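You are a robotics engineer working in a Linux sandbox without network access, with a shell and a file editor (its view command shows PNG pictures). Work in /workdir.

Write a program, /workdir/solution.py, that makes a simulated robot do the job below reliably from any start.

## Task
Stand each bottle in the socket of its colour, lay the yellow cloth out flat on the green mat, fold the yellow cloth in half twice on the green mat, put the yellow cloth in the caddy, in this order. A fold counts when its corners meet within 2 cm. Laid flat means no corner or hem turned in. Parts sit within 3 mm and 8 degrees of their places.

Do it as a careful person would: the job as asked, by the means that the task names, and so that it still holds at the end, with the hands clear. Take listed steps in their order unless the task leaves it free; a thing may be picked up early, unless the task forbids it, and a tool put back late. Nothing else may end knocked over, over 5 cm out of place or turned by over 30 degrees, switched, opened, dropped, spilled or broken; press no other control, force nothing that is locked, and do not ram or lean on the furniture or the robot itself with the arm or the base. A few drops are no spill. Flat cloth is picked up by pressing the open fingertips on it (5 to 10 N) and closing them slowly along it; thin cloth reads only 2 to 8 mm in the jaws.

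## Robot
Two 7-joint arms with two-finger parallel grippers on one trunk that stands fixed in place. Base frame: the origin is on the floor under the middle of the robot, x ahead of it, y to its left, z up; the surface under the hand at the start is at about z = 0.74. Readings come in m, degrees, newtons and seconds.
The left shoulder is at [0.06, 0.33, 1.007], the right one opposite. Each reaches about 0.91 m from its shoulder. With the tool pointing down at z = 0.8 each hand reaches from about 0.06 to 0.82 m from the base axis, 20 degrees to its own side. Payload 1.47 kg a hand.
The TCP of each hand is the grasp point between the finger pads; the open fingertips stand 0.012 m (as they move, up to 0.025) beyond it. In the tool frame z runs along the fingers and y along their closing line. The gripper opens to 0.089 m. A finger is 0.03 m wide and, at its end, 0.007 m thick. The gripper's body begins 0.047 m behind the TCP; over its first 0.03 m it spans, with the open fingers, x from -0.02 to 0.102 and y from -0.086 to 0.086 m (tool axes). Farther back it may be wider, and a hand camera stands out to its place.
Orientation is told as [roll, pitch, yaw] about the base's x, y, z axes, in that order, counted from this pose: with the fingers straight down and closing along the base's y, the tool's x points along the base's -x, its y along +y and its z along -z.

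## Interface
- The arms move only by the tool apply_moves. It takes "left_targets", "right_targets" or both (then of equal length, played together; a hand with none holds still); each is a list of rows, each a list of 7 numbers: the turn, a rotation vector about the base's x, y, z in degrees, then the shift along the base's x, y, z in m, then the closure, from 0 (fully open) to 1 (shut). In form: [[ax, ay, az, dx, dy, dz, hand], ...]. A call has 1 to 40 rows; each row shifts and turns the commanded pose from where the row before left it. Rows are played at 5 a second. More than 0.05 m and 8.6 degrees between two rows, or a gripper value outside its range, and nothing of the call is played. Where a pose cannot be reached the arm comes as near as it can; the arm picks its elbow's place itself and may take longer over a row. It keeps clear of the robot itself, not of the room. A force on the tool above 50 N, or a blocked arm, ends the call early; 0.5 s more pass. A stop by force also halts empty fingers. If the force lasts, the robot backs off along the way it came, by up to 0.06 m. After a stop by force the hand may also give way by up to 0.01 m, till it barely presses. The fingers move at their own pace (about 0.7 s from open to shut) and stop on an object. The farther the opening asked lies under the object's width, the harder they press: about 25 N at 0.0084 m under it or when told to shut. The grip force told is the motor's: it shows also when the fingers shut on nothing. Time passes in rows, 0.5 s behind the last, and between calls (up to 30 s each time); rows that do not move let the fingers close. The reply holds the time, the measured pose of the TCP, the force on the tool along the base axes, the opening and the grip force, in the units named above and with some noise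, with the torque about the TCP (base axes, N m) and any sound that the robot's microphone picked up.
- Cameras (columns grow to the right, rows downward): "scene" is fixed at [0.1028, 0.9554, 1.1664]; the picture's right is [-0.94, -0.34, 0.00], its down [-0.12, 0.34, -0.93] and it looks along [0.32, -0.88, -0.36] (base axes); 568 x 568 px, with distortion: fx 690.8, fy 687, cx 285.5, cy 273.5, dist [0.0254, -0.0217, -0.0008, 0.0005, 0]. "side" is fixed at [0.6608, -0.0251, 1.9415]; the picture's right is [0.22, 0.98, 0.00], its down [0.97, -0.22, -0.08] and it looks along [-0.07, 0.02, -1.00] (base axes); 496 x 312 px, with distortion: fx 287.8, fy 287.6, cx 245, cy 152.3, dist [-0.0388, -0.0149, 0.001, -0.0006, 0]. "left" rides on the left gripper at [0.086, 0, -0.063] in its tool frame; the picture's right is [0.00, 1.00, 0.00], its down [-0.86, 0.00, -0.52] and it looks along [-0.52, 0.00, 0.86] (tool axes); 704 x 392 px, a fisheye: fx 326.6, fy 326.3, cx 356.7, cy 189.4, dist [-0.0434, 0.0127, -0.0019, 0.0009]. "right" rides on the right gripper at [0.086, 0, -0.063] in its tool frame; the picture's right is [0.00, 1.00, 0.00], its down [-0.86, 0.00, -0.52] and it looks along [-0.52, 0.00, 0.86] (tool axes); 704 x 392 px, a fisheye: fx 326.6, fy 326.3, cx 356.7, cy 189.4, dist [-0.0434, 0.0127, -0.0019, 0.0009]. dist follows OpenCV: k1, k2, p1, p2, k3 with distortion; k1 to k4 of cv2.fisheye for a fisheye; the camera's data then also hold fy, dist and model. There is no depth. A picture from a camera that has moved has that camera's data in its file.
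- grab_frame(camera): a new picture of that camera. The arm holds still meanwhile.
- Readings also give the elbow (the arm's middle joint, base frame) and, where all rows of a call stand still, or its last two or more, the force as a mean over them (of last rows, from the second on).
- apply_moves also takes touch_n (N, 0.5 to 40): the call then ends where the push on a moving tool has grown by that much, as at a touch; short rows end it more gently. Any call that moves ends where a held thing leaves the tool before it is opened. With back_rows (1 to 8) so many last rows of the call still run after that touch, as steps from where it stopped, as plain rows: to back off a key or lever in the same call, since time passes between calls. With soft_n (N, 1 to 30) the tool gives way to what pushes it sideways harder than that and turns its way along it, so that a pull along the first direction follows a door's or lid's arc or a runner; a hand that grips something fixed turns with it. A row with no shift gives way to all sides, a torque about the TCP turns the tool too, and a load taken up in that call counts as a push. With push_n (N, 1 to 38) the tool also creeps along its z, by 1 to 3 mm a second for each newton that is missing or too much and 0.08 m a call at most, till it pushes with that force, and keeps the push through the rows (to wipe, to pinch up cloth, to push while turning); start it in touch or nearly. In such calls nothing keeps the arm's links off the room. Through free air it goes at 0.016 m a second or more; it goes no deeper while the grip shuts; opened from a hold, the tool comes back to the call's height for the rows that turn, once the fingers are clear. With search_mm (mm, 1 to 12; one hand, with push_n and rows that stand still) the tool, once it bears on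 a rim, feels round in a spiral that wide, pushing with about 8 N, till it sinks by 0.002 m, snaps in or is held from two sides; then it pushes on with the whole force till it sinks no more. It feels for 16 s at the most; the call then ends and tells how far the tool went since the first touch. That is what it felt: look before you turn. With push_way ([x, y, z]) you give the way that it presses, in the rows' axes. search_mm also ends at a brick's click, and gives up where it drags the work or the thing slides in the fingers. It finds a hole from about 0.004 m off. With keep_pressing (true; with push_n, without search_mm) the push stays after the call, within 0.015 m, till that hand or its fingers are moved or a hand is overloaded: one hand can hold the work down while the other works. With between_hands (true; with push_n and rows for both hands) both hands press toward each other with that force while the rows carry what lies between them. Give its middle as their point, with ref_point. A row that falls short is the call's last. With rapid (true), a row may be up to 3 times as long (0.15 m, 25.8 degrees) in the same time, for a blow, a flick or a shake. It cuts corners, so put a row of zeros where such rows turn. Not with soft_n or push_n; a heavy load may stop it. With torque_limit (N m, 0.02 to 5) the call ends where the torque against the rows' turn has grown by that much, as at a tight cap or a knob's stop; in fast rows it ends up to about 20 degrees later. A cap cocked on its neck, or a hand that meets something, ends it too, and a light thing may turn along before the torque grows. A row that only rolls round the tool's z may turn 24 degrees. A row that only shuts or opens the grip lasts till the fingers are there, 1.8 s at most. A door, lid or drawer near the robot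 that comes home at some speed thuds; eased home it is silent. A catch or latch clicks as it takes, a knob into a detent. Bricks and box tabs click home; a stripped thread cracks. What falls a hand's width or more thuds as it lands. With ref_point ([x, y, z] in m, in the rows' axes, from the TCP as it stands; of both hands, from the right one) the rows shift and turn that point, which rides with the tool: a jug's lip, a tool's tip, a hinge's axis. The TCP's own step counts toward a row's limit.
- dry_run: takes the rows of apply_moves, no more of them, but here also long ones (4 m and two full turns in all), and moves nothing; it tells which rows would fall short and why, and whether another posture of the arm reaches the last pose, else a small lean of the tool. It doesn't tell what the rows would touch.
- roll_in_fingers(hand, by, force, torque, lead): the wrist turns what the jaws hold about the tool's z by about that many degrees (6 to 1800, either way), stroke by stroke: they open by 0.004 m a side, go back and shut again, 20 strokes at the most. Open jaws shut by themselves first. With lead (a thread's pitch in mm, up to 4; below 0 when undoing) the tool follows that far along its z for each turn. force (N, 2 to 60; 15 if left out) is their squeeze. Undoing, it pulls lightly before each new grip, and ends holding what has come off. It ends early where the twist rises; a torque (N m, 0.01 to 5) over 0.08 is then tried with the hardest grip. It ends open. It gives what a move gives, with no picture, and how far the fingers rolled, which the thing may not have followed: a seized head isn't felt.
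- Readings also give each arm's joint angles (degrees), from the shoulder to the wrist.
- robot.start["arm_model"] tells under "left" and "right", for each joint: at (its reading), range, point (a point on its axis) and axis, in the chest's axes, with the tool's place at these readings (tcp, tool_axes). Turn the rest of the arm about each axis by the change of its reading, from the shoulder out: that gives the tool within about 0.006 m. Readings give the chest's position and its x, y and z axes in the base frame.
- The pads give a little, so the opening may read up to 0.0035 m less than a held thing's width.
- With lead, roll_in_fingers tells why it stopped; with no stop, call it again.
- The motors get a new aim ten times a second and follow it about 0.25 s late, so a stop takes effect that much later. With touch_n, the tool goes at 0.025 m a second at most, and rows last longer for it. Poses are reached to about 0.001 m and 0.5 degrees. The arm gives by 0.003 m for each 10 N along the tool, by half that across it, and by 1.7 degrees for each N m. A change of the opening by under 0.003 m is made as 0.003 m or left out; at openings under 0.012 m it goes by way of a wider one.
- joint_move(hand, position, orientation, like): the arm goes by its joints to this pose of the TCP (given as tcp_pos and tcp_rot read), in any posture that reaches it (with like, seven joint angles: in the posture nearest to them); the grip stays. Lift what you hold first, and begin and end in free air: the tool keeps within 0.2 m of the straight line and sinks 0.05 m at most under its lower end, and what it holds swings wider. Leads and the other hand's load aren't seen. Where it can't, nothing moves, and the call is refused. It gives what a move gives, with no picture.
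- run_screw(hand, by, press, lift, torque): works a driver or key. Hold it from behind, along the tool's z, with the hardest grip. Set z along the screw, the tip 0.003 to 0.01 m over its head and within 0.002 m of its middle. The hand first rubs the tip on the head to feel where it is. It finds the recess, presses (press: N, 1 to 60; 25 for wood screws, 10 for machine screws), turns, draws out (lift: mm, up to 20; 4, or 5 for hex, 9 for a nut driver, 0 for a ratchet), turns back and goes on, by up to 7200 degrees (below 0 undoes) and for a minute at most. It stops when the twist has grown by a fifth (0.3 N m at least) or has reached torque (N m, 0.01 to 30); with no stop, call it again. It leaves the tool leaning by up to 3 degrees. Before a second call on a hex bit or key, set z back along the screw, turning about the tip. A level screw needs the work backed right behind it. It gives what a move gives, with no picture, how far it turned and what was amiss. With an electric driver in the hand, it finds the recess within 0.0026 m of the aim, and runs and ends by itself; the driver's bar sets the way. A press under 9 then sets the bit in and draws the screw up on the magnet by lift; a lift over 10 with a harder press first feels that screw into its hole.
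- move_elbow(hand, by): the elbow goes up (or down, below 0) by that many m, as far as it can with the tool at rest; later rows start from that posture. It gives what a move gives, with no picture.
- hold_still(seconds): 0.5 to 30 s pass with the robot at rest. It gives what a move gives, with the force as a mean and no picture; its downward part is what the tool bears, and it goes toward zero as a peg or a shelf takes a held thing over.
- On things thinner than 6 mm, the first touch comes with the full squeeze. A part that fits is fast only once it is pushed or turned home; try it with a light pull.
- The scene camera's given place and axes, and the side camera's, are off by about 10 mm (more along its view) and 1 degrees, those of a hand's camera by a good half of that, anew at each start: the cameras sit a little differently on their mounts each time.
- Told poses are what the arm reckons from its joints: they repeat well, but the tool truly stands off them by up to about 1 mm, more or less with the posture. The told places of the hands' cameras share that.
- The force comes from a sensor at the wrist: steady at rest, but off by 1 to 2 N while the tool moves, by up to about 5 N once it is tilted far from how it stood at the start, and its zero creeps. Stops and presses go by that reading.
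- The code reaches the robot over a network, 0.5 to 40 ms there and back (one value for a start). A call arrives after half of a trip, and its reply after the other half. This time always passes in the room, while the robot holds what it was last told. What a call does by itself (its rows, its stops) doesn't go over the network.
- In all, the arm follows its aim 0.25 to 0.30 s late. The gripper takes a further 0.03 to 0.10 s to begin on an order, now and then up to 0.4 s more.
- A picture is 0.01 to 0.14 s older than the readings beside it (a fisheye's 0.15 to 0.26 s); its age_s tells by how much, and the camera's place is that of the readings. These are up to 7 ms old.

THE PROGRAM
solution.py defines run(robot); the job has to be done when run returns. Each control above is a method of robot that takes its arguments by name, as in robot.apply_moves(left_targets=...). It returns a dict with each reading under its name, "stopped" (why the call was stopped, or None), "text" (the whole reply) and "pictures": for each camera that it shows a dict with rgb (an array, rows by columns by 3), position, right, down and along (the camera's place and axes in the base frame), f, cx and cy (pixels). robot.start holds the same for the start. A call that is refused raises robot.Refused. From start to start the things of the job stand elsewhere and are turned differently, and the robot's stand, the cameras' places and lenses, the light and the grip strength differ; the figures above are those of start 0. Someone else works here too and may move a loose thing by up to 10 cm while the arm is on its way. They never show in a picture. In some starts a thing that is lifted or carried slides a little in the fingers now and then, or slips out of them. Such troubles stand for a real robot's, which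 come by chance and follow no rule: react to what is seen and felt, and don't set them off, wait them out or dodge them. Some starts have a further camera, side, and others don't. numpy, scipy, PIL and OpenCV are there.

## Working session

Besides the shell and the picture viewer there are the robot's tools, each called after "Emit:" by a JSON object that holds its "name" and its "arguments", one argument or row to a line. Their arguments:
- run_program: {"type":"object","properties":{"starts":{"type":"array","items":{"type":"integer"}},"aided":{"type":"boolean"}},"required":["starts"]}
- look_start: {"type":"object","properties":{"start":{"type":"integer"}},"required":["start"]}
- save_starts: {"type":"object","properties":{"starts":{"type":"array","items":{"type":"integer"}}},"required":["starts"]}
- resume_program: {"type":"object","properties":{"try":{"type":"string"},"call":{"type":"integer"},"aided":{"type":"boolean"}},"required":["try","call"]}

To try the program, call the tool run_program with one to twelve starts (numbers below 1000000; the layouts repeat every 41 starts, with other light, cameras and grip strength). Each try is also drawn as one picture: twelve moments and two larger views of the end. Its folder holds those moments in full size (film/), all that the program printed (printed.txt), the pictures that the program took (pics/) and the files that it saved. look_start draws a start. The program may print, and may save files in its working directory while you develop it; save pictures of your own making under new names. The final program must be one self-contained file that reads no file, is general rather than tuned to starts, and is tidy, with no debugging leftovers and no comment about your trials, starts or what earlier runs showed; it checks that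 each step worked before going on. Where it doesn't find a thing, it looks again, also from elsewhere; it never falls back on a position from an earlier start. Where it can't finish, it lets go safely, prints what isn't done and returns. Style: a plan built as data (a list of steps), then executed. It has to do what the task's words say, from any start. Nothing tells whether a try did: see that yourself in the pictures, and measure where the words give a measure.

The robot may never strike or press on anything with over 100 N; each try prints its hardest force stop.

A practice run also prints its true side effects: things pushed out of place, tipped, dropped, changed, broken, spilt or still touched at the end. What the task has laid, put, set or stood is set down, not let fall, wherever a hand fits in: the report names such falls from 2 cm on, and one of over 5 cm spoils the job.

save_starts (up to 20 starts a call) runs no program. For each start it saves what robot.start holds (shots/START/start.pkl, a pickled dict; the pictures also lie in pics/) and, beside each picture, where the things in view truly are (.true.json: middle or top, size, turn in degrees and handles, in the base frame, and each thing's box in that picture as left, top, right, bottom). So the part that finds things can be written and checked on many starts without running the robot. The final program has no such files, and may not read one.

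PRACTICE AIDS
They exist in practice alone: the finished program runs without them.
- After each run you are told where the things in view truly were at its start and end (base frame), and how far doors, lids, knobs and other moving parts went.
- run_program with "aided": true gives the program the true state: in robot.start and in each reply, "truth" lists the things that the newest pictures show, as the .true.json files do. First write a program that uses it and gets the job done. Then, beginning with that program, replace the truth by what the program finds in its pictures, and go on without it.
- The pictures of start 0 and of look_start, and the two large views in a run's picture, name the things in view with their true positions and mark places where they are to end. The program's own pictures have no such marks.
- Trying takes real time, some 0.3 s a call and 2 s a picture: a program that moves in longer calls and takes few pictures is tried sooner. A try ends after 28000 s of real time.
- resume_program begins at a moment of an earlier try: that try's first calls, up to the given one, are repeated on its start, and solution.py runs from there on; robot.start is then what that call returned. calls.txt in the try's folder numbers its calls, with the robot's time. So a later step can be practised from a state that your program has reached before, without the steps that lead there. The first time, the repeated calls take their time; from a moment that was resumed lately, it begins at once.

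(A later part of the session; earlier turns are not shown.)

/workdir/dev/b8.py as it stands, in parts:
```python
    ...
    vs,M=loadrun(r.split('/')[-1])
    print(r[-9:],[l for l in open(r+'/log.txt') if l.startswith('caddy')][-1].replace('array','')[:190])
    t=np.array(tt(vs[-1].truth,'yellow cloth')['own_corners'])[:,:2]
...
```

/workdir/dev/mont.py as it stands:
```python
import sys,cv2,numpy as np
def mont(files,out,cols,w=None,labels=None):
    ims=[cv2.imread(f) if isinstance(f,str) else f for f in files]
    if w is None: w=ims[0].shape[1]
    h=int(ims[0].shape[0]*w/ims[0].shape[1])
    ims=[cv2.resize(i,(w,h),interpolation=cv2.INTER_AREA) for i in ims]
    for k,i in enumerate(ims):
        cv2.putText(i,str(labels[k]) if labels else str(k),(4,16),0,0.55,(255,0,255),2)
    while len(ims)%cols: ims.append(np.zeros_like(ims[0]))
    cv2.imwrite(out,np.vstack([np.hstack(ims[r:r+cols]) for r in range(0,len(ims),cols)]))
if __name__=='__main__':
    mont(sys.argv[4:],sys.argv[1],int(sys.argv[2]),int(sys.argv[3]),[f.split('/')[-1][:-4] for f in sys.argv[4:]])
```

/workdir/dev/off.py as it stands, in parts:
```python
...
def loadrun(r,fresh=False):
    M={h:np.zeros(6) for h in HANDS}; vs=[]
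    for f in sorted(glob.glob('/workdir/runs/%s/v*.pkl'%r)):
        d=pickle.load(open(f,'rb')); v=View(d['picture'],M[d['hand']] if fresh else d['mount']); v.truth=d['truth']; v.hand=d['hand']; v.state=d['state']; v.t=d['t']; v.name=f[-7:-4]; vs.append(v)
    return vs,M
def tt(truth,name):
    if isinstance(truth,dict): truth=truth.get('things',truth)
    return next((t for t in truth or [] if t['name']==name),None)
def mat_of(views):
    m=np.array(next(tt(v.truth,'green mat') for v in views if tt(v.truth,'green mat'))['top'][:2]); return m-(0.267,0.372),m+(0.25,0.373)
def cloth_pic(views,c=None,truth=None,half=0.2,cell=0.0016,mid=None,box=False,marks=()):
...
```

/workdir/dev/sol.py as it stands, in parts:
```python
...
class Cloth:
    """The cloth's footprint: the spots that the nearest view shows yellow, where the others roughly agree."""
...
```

Emit:
{"name": "run_program", "arguments": {
  "starts": [1,2,3,9,19,34],
  "aided": true
}}

```text
start 1: the program ran to its end; ended at 201 s after 89 calls; force stops 0; side effects: none; picture: runs/037_start1/film.png
truly, at the start (base frame, m): bike wash bottle middle [0.368, -0.117, 0.803], turned -110.0 degrees; wet lube bottle middle [0.36, -0.039, 0.799], turned -97.0 degrees; chain cleaner bottle middle [0.37, 0.035, 0.798], turned -84.0 degrees; dry lube bottle middle [0.472, 0.037, 0.799], turned -70.0 degrees; frame polish bottle middle [0.465, -0.035, 0.794], turned -70.0 degrees; tyre sealant bottle middle [0.474, -0.115, 0.801], turned -70.0 degrees; yellow cloth middle [0.503, 0.299, 0.76], its own corners [[0.525, 0.154, 0.741], [0.514, 0.3, 0.741], [0.388, 0.401, 0.741], [0.598, 0.312, 0.741]], 30% lying open; green mat top [0.56, 0.125, 0.74], turned -90.0 degrees; caddy top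 [0.425, -0.041, 0.744], turned -90.0 degrees; folded red jersey middle [0.455, -0.375, 0.771], turned -89.0 degrees; care caddy middle [0.46, -0.075, 0.755], turned -90.0 degrees; folded red jersey middle [0.465, -0.37, 0.75], turned -91.0 degrees
truly, at the end (base frame, m): bike wash bottle middle [0.368, -0.117, 0.803], turned -110.0 degrees; wet lube bottle middle [0.36, -0.039, 0.799], turned -97.0 degrees; chain cleaner bottle middle [0.37, 0.035, 0.798], turned -84.0 degrees; dry lube bottle middle [0.472, 0.037, 0.799], turned -70.0 degrees; frame polish bottle middle [0.465, -0.035, 0.794], turned -70.0 degrees; tyre sealant bottle middle [0.474, -0.115, 0.801], turned -70.0 degrees; yellow cloth middle [0.413, 0.319, 0.748], its own corners [[0.339, 0.396, 0.753], [0.348, 0.384, 0.742], [0.334, 0.388, 0.741], [0.333, 0.384, 0.747]], 25% lying open; green mat top [0.56, 0.125, 0.74], turned -90.0 degrees; caddy top [0.425, -0.041, 0.744], turned -90.0 degrees; new bearing middle [0.588, 0.613, 0.762], turned -90.0 degrees; care caddy middle [0.46, -0.075, 0.755], turned -90.0 degrees; scrap tin middle [0.675, 0.575, 0.754], turned -90.0 degrees
# look 12 start area 0.29 0.3 z [1. 1. 1. 1.] d [ 85. 146. 161. 174. 228. 282.] box [ 33. 143. 302. 338.] flaws [52, 46, 25] t 45
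# grasp [(2, 0.003), (3, 0.003)] [(259, 0), (-124, 36)] 90.0 4.8
# span 0.253 0.002 0.0024 [0.1, -1.3, -0.4] [-0.4, 1.9, 0.4]
# look 16 spread area 1.01 0.98 z [3. 1. 1. 1.] d [287. 308. 310. 311. 424. 436.] box [310. 310. 311. 316.] flaws [13, 10, 4] t 92
# look 18 wiped area 1.02 0.98 z [3. 1. 1. 3.] d [301. 308. 311. 315. 430. 443.] box [310. 311. 311. 315.] flaws [7, 4, 4] t 119
# look 20 wiped area 1.02 0.99 z [3. 1. 1. 2.] d [305. 308. 311. 317. 434. 443.] box [309. 312. 314. 314.] flaws [6, 4, 4] t 137
# fold1 gaps 0.0024 0.0044
# look 22 fold1 area 0.53 0.52 z [10.  6.  5.  1.] d [  4.  11. 306. 310. 312. 316.] box [158. 159. 313. 320.] flaws [6, 4, 3] t 166
# fold2 gap 0.004
# look 24 fold2 area 0.27 0.25 z [13.  2.  1.  7.] d [ 7. 15. 15. 15. 16. 19.] box [152. 158. 161. 166.] flaws [7, 6, 5] t 201
# real 400

start 2: the program ran to its end; ended at 288 s after 151 calls; force stops 0; side effects: none; picture: runs/037_start2/film.png
truly, at the start (base frame, m): bike wash bottle middle [0.368, -0.117, 0.803], turned -110.0 degrees; wet lube bottle middle [0.36, -0.039, 0.799], turned -97.0 degrees; chain cleaner bottle middle [0.37, 0.035, 0.798], turned -84.0 degrees; dry lube bottle middle [0.472, 0.037, 0.799], turned -70.0 degrees; frame polish bottle middle [0.465, -0.035, 0.794], turned -70.0 degrees; tyre sealant bottle middle [0.474, -0.115, 0.801], turned -70.0 degrees; yellow cloth middle [0.505, 0.372, 0.762], its own corners [[0.549, 0.255, 0.742], [0.553, 0.376, 0.746], [0.393, 0.468, 0.741], [0.58, 0.37, 0.749]], 27% lying open; green mat top [0.56, 0.125, 0.74], turned -90.0 degrees; caddy top [0.425, -0.041, 0.744], turned -90.0 degrees; care caddy middle [0.46, -0.075, 0.755], turned -90.0 degrees; folded red jersey middle [0.455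, -0.375, 0.771], turned -89.0 degrees; folded red jersey middle [0.465, -0.37, 0.75], turned -91.0 degrees
truly, at the end (base frame, m): bike wash bottle middle [0.368, -0.117, 0.803], turned -110.0 degrees; wet lube bottle middle [0.36, -0.039, 0.799], turned -97.0 degrees; chain cleaner bottle middle [0.37, 0.035, 0.798], turned -84.0 degrees; dry lube bottle middle [0.472, 0.037, 0.799], turned -70.0 degrees; frame polish bottle middle [0.465, -0.035, 0.794], turned -70.0 degrees; tyre sealant bottle middle [0.474, -0.115, 0.801], turned -70.0 degrees; yellow cloth middle [0.41, 0.299, 0.756], its own corners [[0.36, 0.175, 0.741], [0.427, 0.382, 0.741], [0.342, 0.333, 0.741], [0.354, 0.352, 0.741]], 25% lying open; green mat top [0.56, 0.125, 0.74], turned -90.0 degrees; caddy top [0.425, -0.041, 0.744], turned -90.0 degrees; new bearing middle [0.588, 0.613, 0.762], turned -90.0 degrees; care caddy middle [0.46, -0.075, 0.755], turned -90.0 degrees; scrap tin middle [0.675, 0.575, 0.754], turned -90.0 degrees
# look 10 start area 0.27 0.27 z [2. 6. 1. 9.] d [ 28. 119. 121. 185. 211. 264.] box [135. 144. 164. 288.] flaws [32, 31, 29] t 46
# grasp [(2, 0.005), (0, 0.011)] [(77, 0), (27, 16)] 90.0 2.0
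# span 0.356 0.0016 0.002 [0.1, -2.0, 0.1] [-0.6, 2.8, -0.7]
# look 16 spread area 0.56 0.56 z [ 1.  1. 12.  1.] d [ 77. 194. 241. 246. 299. 344.] box [ 317.  343.  964. 1381.] flaws [989, 67, 17] t 90
# grasp [(1, 0.002), (0, 0.052)] [(93, 0), (24, 0)] 90.0 3.0
# span 0.265 0.002 0.0028 [0.1, -0.6, 0.0] [-0.7, 1.7, -0.8]
# look 22 spread area 1.01 0.97 z [22.  9.  1.  1.] d [294. 298. 306. 308. 421. 432.] box [309. 310. 310. 315.] flaws [10, 9, 8] t 129
# look 30 wiped area 1.02 0.98 z [15. 10.  1.  1.] d [304. 305. 308. 308. 430. 437.] box [306. 311. 312. 315.] flaws [8, 6, 5] t 171
# look 32 wiped area 1.01 0.98 z [15. 10.  1.  1.] d [304. 305. 308. 308. 430. 437.] box [306. 310. 311. 315.] flaws [10, 6, 5] t 197
# look 40 wiped area 1.02 0.98 z [15. 10.  1.  1.] d [304. 306. 308. 308. 430. 438.] box [307. 311. 312. 315.] flaws [8, 6, 5] t 224
# fold1 gaps 0.0024 0.0044
# look 44 fold1 area 0.55 0.54 z [1. 1. 2. 2.] d [ 22.  44. 290. 310. 311. 330.] box [150. 173. 321. 324.] flaws [13, 8, 6] t 258
# fold2 gap 0.0112
# look 46 fold2 area 0.25 0.25 z [1. 1. 1. 1.] d [ 22.  79.  98. 159. 177. 218.] box [136. 169. 176. 188.] flaws [44, 25, 20] t 288
# real 568

start 3: the program ran to its end; ended at 184 s after 102 calls; force stops 0; side effects: none; picture: runs/037_start3/film.png
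truly, at the start (base frame, m): bike wash bottle middle [0.318, -0.117, 0.803], turned -110.0 degrees; wet lube bottle middle [0.31, -0.039, 0.799], turned -97.0 degrees; chain cleaner bottle middle [0.32, 0.035, 0.798], turned -84.0 degrees; dry lube bottle middle [0.422, 0.037, 0.799], turned -70.0 degrees; frame polish bottle middle [0.415, -0.035, 0.794], turned -70.0 degrees; tyre sealant bottle middle [0.424, -0.115, 0.801], turned -70.0 degrees; yellow cloth middle [0.466, 0.319, 0.761], its own corners [[0.502, 0.197, 0.743], [0.498, 0.316, 0.741], [0.348, 0.429, 0.741], [0.551, 0.316, 0.746]], 30% lying open; green mat top [0.51, 0.125, 0.74], turned -90.0 degrees; caddy top [0.375, -0.041, 0.744], turned -90.0 degrees; folded red jersey middle [0.405, -0.375, 0.771], turned -89.0 degrees; care caddy middle [0.41, -0.075, 0.755], turned -90.0 degrees; folded red jersey middle [0.415, -0.37, 0.75], turned -91.0 degrees; red junior jersey middle [0.723, 0.35, 0.772], its own corners (two of the hem, then the upper outer ends) [[0.644, 0.345, 0.741], [0.716, 0.353, 0.741], [0.772, 0.251, 0.741], [0.668, 0.426, 0.741]], the middle of its top edge [0.807, 0.327, 0.745], 21% lying open
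truly, at the end (base frame, m): bike wash bottle middle [0.318, -0.117, 0.803], turned -110.0 degrees; wet lube bottle middle [0.31, -0.039, 0.799], turned -97.0 degrees; chain cleaner bottle middle [0.32, 0.035, 0.798], turned -84.0 degrees; dry lube bottle middle [0.422, 0.037, 0.799], turned -70.0 degrees; frame polish bottle middle [0.415, -0.035, 0.794], turned -70.0 degrees; tyre sealant bottle middle [0.424, -0.115, 0.801], turned -70.0 degrees; yellow cloth middle [0.471, 0.324, 0.745], its own corners [[0.461, 0.111, 0.744], [0.342, 0.374, 0.741], [0.462, 0.527, 0.741], [0.378, 0.287, 0.755]], 47% lying open; green mat top [0.51, 0.125, 0.74], turned -90.0 degrees; caddy top [0.375, -0.041, 0.744], turned -90.0 degrees; new bearing middle [0.538, 0.613, 0.762], turned -90.0 degrees; scrap tin middle [0.625, 0.575, 0.754], turned -90.0 degrees; red steerer sleeve middle [0.54, 0.83, 0.765], turned -90.0 degrees; short black stem middle [0.73, 0.623, 0.778], turned 0.0 degrees; red junior jersey middle [0.723, 0.35, 0.772], its own corners (two of the hem, then the upper outer ends) [[0.644, 0.345, 0.741], [0.716, 0.353, 0.741], [0.772, 0.251, 0.741], [0.668, 0.426, 0.741]], the middle of its top edge [0.807, 0.327, 0.745], 21% lying open; rusty bearing middle [0.712, 0.733, 0.762], turned -90.0 degrees; black bearing cover middle [0.63, 0.833, 0.764], turned -90.0 degrees
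# look 10 start area 0.30 0.3 z [3. 1. 1. 6.] d [ 53. 119. 129. 188. 232. 278.] box [140. 162. 176. 302.] flaws [42, 31, 28] t 43
# grasp [(2, 0.003), (3, 0.003)] [(257, 0), (-131, 32)] 90.0 5.2
# trouble the cloth slipped from the fingers
# look 14 spread area 0.27 0.28 z [1. 1. 6. 1.] d [ 59. 113. 123. 151. 178. 272.] box [146. 183. 219. 223.] flaws [48, 27, 23] t 67
# grasp [(2, 0.002), (0, 0.047)] [(49, 0), (-1, 0)] 90.0 1.7
# span 0.376 0.0024 0.0036 [-0.1, -1.5, -0.3] [0.1, 1.6, -0.4]
# look 22 spread area 0.44 0.44 z [ 1.  1.  1. 17.] d [ 79. 219. 230. 264. 305. 430.] box [107. 211. 284. 467.] flaws [46, 38, 35] t 112
# grasp [(1, 0.002), (0, 0.004)] [(77, 0), (-5, 0)] 90.0 3.5
# trouble the cloth slipped from the fingers
# look 30 spread area 0.51 0.51 z [10.  1.  1. 10.] d [ 95. 204. 226. 263. 298. 422.] box [ 83. 264. 300. 422.] flaws [38, 36, 15] t 142
# grasp [(2, 0.051), (0, 0.064)] [(107, 0), (-130, 0)] 90.0 2.4
# span 0.339 0.0032 0.0024 [0.3, -1.3, 0.1] [0.1, 1.6, -0.6]
# look 38 spread area 0.48 0.47 z [ 4.  1.  1. 15.] d [ 95. 194. 195. 255. 289. 416.] box [ 89. 243. 308. 409.] flaws [48, 45, 27] t 184
# real 412

start 9: the program ran to its end; ended at 203 s after 92 calls; force stops 0; side effects: none; picture: runs/037_start9/film.png
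truly, at the start (base frame, m): bike wash bottle middle [0.368, -0.117, 0.803], turned -110.0 degrees; wet lube bottle middle [0.36, -0.039, 0.799], turned -97.0 degrees; chain cleaner bottle middle [0.37, 0.035, 0.798], turned -84.0 degrees; dry lube bottle middle [0.472, 0.037, 0.799], turned -70.0 degrees; frame polish bottle middle [0.465, -0.035, 0.794], turned -70.0 degrees; tyre sealant bottle middle [0.474, -0.115, 0.801], turned -70.0 degrees; yellow cloth middle [0.53, 0.347, 0.764], its own corners [[0.528, 0.196, 0.748], [0.522, 0.344, 0.741], [0.491, 0.457, 0.745], [0.565, 0.316, 0.769]], 19% lying open; green mat top [0.56, 0.125, 0.74], turned -90.0 degrees; caddy top [0.425, -0.041, 0.744], turned -90.0 degrees; folded red jersey middle [0.455, -0.375, 0.771], turned -89.0 degrees; care caddy middle [0.46, -0.075, 0.755], turned -90.0 degrees; folded red jersey middle [0.465, -0.371, 0.75], turned -91.0 degrees
truly, at the end (base frame, m): bike wash bottle middle [0.368, -0.117, 0.803], turned -110.0 degrees; wet lube bottle middle [0.36, -0.039, 0.799], turned -97.0 degrees; chain cleaner bottle middle [0.37, 0.035, 0.798], turned -84.0 degrees; dry lube bottle middle [0.472, 0.037, 0.799], turned -70.0 degrees; frame polish bottle middle [0.465, -0.035, 0.794], turned -70.0 degrees; tyre sealant bottle middle [0.474, -0.115, 0.801], turned -70.0 degrees; yellow cloth middle [0.414, 0.317, 0.744], its own corners [[0.345, 0.394, 0.753], [0.339, 0.387, 0.753], [0.34, 0.388, 0.743], [0.339, 0.387, 0.741]], 27% lying open; green mat top [0.56, 0.125, 0.74], turned -90.0 degrees; caddy top [0.425, -0.041, 0.744], turned -90.0 degrees; new bearing middle [0.588, 0.613, 0.762], turned -90.0 degrees; care caddy middle [0.46, -0.075, 0.755], turned -90.0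 degrees; scrap tin middle [0.675, 0.575, 0.754], turned -90.0 degrees
# look 10 start area 0.18 0.19 z [ 8.  1.  5. 29.] d [ 58. 117. 127. 148. 161. 264.] box [159. 177. 194. 413.] flaws [143, 35, 32] t 42
# grasp [(3, 0.06), (0, 0.004)] [(263, 0), (-169, 4)] 270.0 1.6
# span 0.233 0.0023 0.0032 [-1.3, -0.9, 1.5] [-0.2, 1.2, -0.7]
# look 12 spread area 0.87 0.84 z [ 1.  8.  1. 17.] d [233. 293. 294. 315. 380. 418.] box [277. 278. 284. 323.] flaws [30, 23, 9] t 88
# grasp [(2, 0.002), (1, 0.002)] [(53, 0), (-49, 0)] 90.0 6.2
# span 0.281 0.0023 0.0023 [-1.3, -1.7, 1.3] [-0.1, 2.2, -0.8]
# look 16 spread area 1.02 0.98 z [ 8.  5. 18.  3.] d [300. 302. 308. 310. 430. 433.] box [311. 312. 314. 316.] flaws [10, 7, 5] t 121
# look 18 wiped area 1.03 0.99 z [ 8.  2. 13.  3.] d [305. 308. 309. 312. 434. 437.] box [312. 312. 314. 316.] flaws [5, 5, 5] t 146
# fold1 gaps 0.0023 0.0023
# look 20 fold1 area 0.52 0.5 z [7. 3. 1. 5.] d [  6.   8. 303. 308. 309. 314.] box [158. 158. 314. 316.] flaws [6, 5, 3] t 170
# fold2 gap 0.0041
# look 22 fold2 area 0.27 0.27 z [13. 13.  3.  1.] d [ 2.  9. 10. 12. 13. 15.] box [156. 162. 163. 164.] flaws [9, 5, 5] t 203
# real 465

start 19: the program crashed; ended at 152 s after 81 calls; force stops 0; side effects: care cloth on the floor; picture: runs/037_start19/film.png
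truly, at the start (base frame, m): bike wash bottle middle [0.318, -0.217, 0.803], turned -110.0 degrees; wet lube bottle middle [0.31, -0.139, 0.799], turned -97.0 degrees; chain cleaner bottle middle [0.32, -0.065, 0.798], turned -84.0 degrees; dry lube bottle middle [0.422, -0.063, 0.799], turned -70.0 degrees; frame polish bottle middle [0.415, -0.135, 0.794], turned -70.0 degrees; tyre sealant bottle middle [0.424, -0.215, 0.801], turned -70.0 degrees; yellow cloth middle [0.449, 0.246, 0.758], its own corners [[0.466, 0.093, 0.743], [0.447, 0.229, 0.741], [0.354, 0.35, 0.741], [0.551, 0.264, 0.741]], 31% lying open; green mat top [0.51, 0.025, 0.74], turned -90.0 degrees; caddy top [0.375, -0.141, 0.744], turned -90.0 degrees; folded red jersey middle [0.405, -0.475, 0.771], turned -89.0 degrees; folded red jersey middle [0.415, -0.471, 0.75], turned -91.0 degrees; care caddy middle [0.41, -0.175, 0.755], turned -90.0 degrees; red junior jersey middle [0.723, 0.249, 0.772], its own corners (two of the hem, then the upper outer ends) [[0.644, 0.245, 0.741], [0.716, 0.253, 0.741], [0.772, 0.151, 0.741], [0.668, 0.326, 0.741]], the middle of its top edge [0.807, 0.227, 0.745], 21% lying open
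truly, at the end (base frame, m): bike wash bottle middle [0.318, -0.217, 0.803], turned -110.0 degrees; wet lube bottle middle [0.31, -0.139, 0.799], turned -97.0 degrees; chain cleaner bottle middle [0.32, -0.065, 0.798], turned -84.0 degrees; dry lube bottle middle [0.422, -0.063, 0.799], turned -70.0 degrees; frame polish bottle middle [0.415, -0.135, 0.794], turned -70.0 degrees; tyre sealant bottle middle [0.424, -0.215, 0.801], turned -70.0 degrees; yellow cloth middle [0.243, -0.088, 0.028], its own corners [[0.362, -0.037, 0.002], [0.199, -0.237, 0.001], [0.172, -0.222, 0.003], [0.338, -0.022, 0.001]], 29% lying open; green mat top [0.51, 0.025, 0.74], turned -90.0 degrees; caddy top [0.375, -0.141, 0.744], turned -90.0 degrees; new bearing middle [0.538, 0.513, 0.762], turned -90.0 degrees; red steerer sleeve middle [0.54, 0.73, 0.765], turned -90.0 degrees; scrap tin middle [0.625, 0.475, 0.754], turned -90.0 degrees; black bearing cover middle [0.63, 0.733, 0.764], turned -90.0 degrees; red junior jersey middle [0.723, 0.249, 0.772], its own corners (two of the hem, then the upper outer ends) [[0.644, 0.245, 0.741], [0.716, 0.253, 0.741], [0.772, 0.151, 0.741], [0.668, 0.326, 0.741]], the middle of its top edge [0.807, 0.227, 0.745], 21% lying open; rusty bearing middle [0.712, 0.633, 0.762], turned -90.0 degrees; short black stem middle [0.73, 0.523, 0.778], turned 0.0 degrees
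# look 14 start area 0.31 0.31 z [3. 1. 1. 1.] d [110. 137. 153. 191. 215. 280.] box [ 83. 133. 268. 318.] flaws [33, 29, 27] t 46
# grasp [(2, 0.014), (3, 0.003)] [(258, 0), (-122, 16)] 90.0 5.2
# span 0.249 0.0101 0.0021 [0.2, -1.6, -0.8] [-0.3, 0.9, -0.4]
# look 18 spread area 1.02 0.98 z [3. 7. 1. 2.] d [299. 306. 312. 314. 426. 444.] box [310. 312. 312. 315.] flaws [10, 6, 3] t 84
# look 20 wiped area 1.03 0.99 z [3. 7. 1. 2.] d [309. 311. 314. 314. 435. 448.] box [310. 313. 314. 315.] flaws [5, 5, 4] t 112
# fold1 gaps 0.0032 0.004
Traceback (most recent call last):
  File "solution.py", line 1379, in run
    cloth_part(job)
    ~~~~~~~~~~^^^^^
  File "solution.py", line 1373, in cloth_part
    fold_first(job,c); c,t=report(job,'fold1')
                           ~~~~~~^^^^^^^^^^^^^
  File "solution.py", line 1351, in report
    c=job.look_at_cloth(); t=true_thing(job.arms.truth,'yellow cloth'); k=np.array(t['own_corners'])
  File "solution.py", line 867, in look_at_cloth
    raise Trouble("the cloth is not to be seen")
<run_path>.Trouble: the cloth is not to be seen

start 34: the program crashed; ended at 169 s after 91 calls; force stops 0; side effects: none; picture: runs/037_start34/film.png
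truly, at the start (base frame, m): bike wash bottle middle [0.418, -0.217, 0.803], turned -110.0 degrees; wet lube bottle middle [0.41, -0.139, 0.799], turned -97.0 degrees; chain cleaner bottle middle [0.42, -0.065, 0.798], turned -84.0 degrees; dry lube bottle middle [0.522, -0.063, 0.799], turned -70.0 degrees; frame polish bottle middle [0.515, -0.135, 0.794], turned -70.0 degrees; tyre sealant bottle middle [0.524, -0.215, 0.801], turned -70.0 degrees; yellow cloth middle [0.558, 0.262, 0.763], its own corners [[0.592, 0.138, 0.741], [0.581, 0.264, 0.741], [0.445, 0.378, 0.745], [0.622, 0.255, 0.748]], 25% lying open; green mat top [0.61, 0.025, 0.74], turned -90.0 degrees; caddy top [0.475, -0.141, 0.744], turned -90.0 degrees; folded red jersey middle [0.505, -0.474, 0.771], turned -89.0 degrees; folded red jersey middle [0.515, -0.47, 0.75], turned -91.0 degrees; care caddy middle [0.51, -0.175, 0.755], turned -90.0 degrees
truly, at the end (base frame, m): bike wash bottle middle [0.418, -0.217, 0.803], turned -110.0 degrees; wet lube bottle middle [0.41, -0.139, 0.799], turned -97.0 degrees; chain cleaner bottle middle [0.42, -0.065, 0.798], turned -84.0 degrees; dry lube bottle middle [0.522, -0.063, 0.799], turned -70.0 degrees; frame polish bottle middle [0.515, -0.135, 0.794], turned -70.0 degrees; tyre sealant bottle middle [0.524, -0.215, 0.801], turned -70.0 degrees; yellow cloth middle [0.662, 0.096, 0.743], its own corners [[0.519, 0.006, 0.741], [0.496, 0.227, 0.741], [0.772, 0.261, 0.741], [0.814, -0.042, 0.741]], 86% lying open; green mat top [0.61, 0.025, 0.74], turned -90.0 degrees; caddy top [0.475, -0.141, 0.744], turned -90.0 degrees; care caddy middle [0.51, -0.175, 0.755], turned -90.0 degrees; red junior jersey middle [0.834, 0.258, 0.771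], its own corners (two of the hem, then the upper outer ends) [[0.77, 0.263, 0.743], [0.831, 0.255, 0.741], [0.871, 0.151, 0.741], [0.779, 0.335, 0.741]], the middle of its top edge [0.911, 0.224, 0.745], 20% lying open; new bearing middle [0.638, 0.513, 0.762], turned -90.0 degrees; scrap tin middle [0.725, 0.475, 0.754], turned -90.0 degrees; short black stem middle [0.83, 0.523, 0.778], turned 0.0 degrees
# look 10 start area 0.25 0.25 z [1. 1. 5. 8.] d [ 43. 121. 126. 178. 216. 281.] box [129. 131. 157. 297.] flaws [43, 42, 25] t 41
# grasp [(2, 0.004), (3, 0.001)] [(248, 0), (-147, 32)] 90.0 3.2
# span 0.256 0.0019 0.0024 [-0.1, -1.5, -0.3] [0.4, 0.6, 0.2]
# look 16 spread area 1.00 0.96 z [1. 1. 1. 1.] d [279. 294. 308. 314. 409. 435.] box [300. 312. 312. 319.] flaws [18, 18, 5] t 84
# look 20 wiped area 1.03 0.99 z [1. 1. 1. 1.] d [296. 304. 309. 313. 423. 442.] box [311. 312. 314. 318.] flaws [16, 11, 4] t 113
# look 24 wiped area 0.95 0.91 z [1. 1. 1. 1.] d [268. 279. 286. 290. 393. 402.] box [281. 297. 306. 328.] flaws [31, 12, 5] t 141
# look 28 wiped area 0.89 0.86 z [1. 1. 1. 1.] d [222. 278. 299. 306. 359. 417.] box [255. 290. 326. 334.] flaws [35, 26, 20] t 169
Traceback (most recent call last):
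  File "solution.py", line 1379, in run
    cloth_part(job)
    ~~~~~~~~~~^^^^^
  File "solution.py", line 1373, in cloth_part
    fold_first(job,c); c,t=report(job,'fold1')
    ~~~~~~~~~~^^^^^^^
  File "solution.py", line 1204, in fold_first
    raise Trouble("the hands can't reach the cloth's midline")
<run_path>.Trouble: the hands can't reach the cloth's midline
```

```bash
cd /workdir/dev; grep -A12 "fold1 gaps" ../runs/037_start19/log.txt | sed 's/ b\[[^]]*\]//g' | cut -c1-330; echo; grep -B3 "trouble" ../runs/037_start3/log.txt | sed 's/ b\[[^]]*\]//g'| cut -c1-250; cat > b7.py <<'P'
from off import *
ims=[]
for a in sys.argv[2:]:
  rr,_,which=a.partition(':')
  for r in sorted(glob.glob('/workdir/runs/%s'%rr)):
    vs,M=loadrun(r.split('/')[-1])
    for l in open(r+'/log.txt'):
        if l.startswith('# look'):
            n=int(l.split()[2]); vv=vs[n-2:n]
            if which and str(n) not in which.split(',') and l.split()[3] not in which.split(','): continue
            c=Cloth(vv,mat_of(vs)); im=cloth_pic(vv,c,truth=tt(vv[0].truth,'yellow cloth'),box=c.area>0.09 or 'fold' in l,half=0.21,cell=0.0014)
            cv2.putText(im,r.split('start')[1]+':%d '%n+l.split()[3],(30,16),0,0.5,(0,255,255)); ims.append(im)
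mont(ims,'m1.png',int(sys.argv[1]))
P
python3 b7.py 5 037_start2:16,22,40,44,46 037_start3:14,22,30,38 037_start34:16,20,24 037_start19:20 037_start1:22,24
```

```text
# fold1 gaps 0.0032 0.004
   . n7 t132.7 r7 l[0.411, 0.3284, 0.8969] y90 l[-0.0, 0.0] F[0.0, -0.3, -0.6] g2.3 r[0.4112, 0.0694, 0.8955] y-90 l[-0.0, -0.0] F[0.7, -0.3, 0.0] g2.3 
   . n24 t136.5 r13 l[0.1969, 0.3402, 0.8171] y90 l[0.0, 0.0] F[0.0, 0.1, -0.2] g2.3 r[0.195, 0.0814, 0.7996] y-90 l[-0.0, 0.0] F[0.2, -0.6, -0.3] g2.3  left hand out of reach, approached as far as the arm can: row 13 (row 13: joint 2, 4 at its end (1 i
   . n2 t138.0 r6 l[0.1968, 0.3403, 0.8171] y90 l[-0.0, 0.0] F[-0.2, 0.1, -0.1] g24.4 r[0.1836, 0.0816, 0.7993] y-90 l[-0.0, 0.0] F[0.0, -0.7, 0.1] g24.4 
   . n5 t139.6 r7 l[0.232, 0.3394, 0.8979] y90 l[-0.0, -0.0] F[-0.2, 0.1, 0.1] g24.4 r[0.2179, 0.0819, 0.8806] y-90 l[-0.0, 0.0] F[0.7, -0.5, 0.0] g24.4 
   . tuck left [59.0, -95.0, -41.0, 165.0, -43.0, 106.0, -40.0] [44.0, -84.0, -35.0, 167.0, -35.0, 94.0, -54.0] [[-0.13, 0.55, 1.08], [-0.18, 0.49, 1.14]] t140.6 r4 
   . n2 t141.6 r4 l[0.2318, 0.3386, 0.9399] y90 l[0.0, -0.0] F[0.0, -0.3, -0.5] g24.4 r[0.2178, 0.0814, 0.9396] y-90 l[-0.0, 0.0] F[0.0, -0.6, -0.5] g24.4 
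   . n8 t143.8 r8 l[0.4141, 0.3606, 1.0196] y90 l[-0.0, -28.0] F[-0.3, -0.2, -0.6] g13.7 r[0.4143, 0.039, 1.0199] y-90 l[0.0, 28.0] F[-0.3, -0.6, -0.2] g15.1 
   . n3 t145.2 r9 l[0.4129, 0.3594, 1.0207] y90 l[0.0, -28.0] F[0.0, -0.1, -0.8] g13.7 r[0.4129, 0.0399, 1.0199] y-90 l[0.0, 28.0] F[0.0, -0.6, 0.1] g15.1 
   . n9 t147.9 r10 l[0.4136, 0.1091, 1.0198] y90 l[0.0, -28.0] F[-0.4, -0.2, -0.4] g13.7 r[0.4136, -0.2113, 1.0201] y-90 l[0.0, 28.0] F[0.0, -0.9, -0.2] g15.1 
   . n14 t152.0 r14 l[0.4125, 0.56, 1.0197] y90 l[-0.0, -28.0] F[0.1, -0.1, -0.3] g13.7 r[0.4139, 0.2407, 1.0197] y-90 l[0.0, 28.0] F[0.1, -0.7, 0.1] g15.1 

   . n9 t56.8 r12 l[0.3698, 0.4252, 0.7409] y257 l[1.0, 0.0] F[0.1, -0.1, 7.9] g1.6 r[0.5425, 0.3387, 0.748] y-131 l[21.0, 25.0] F[-0.9, 2.1, 7.0] g2.8 
   . n3 t58.2 r6 l[0.3634, 0.4233, 0.8164] y257 l[-0.0, 0.0] F[0.0, 0.5, -0.4] g1.6 r[0.5429, 0.3312, 0.8181] y-131 l[21.0, 24.0] F[0.1, 0.6, -0.8] g2.8 
   . n23 t61.6 r12 l[0.3859, 0.414, 0.9835] y155 l[-0.0, -17.0] F[0.1, 0.0, -0.1] g0.0 r[0.4568, 0.2628, 0.9841] y-106 l[8.0, 26.0] F[0.2, 0.5, -0.8] g2.8  stopped in row 15 (left hand): the held thing left the tool; the commanded pose is now the mea
# trouble the cloth slipped from the fingers
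--
   . n3 t118.4 r3 l[0.3644, 0.3731, 0.7387] y77 l[0.0, 0.0] F[0.5, -1.0, 6.5] g46.0 r[0.4912, 0.1271, 0.7398] y-5 l[1.0, 1.0] F[-1.3, 0.9, 6.2] g45.6 
   . n9 t127.4 r25 l[0.3657, 0.3725, 0.741] y77 l[1.0, -0.0] F[2.8, -5.0, 7.5] g4.8 r[0.4901, 0.1309, 0.742] y-4 l[0.0, 1.0] F[-1.2, 5.7, 6.7] g6.4 
   . n3 t128.6 r9 l[0.358, 0.3746, 0.8149] y77 l[-1.0, 0.0] F[0.0, 0.3, 0.2] g2.0 r[0.4918, 0.1191, 0.8124] y-5 l[-0.0, -1.0] F[0.0, 0.3, -0.1] g0.0  stopped in row 3 (right hand): the held thing left the tool; the commanded pose is now the measured 
# trouble the cloth slipped from the fingers
```

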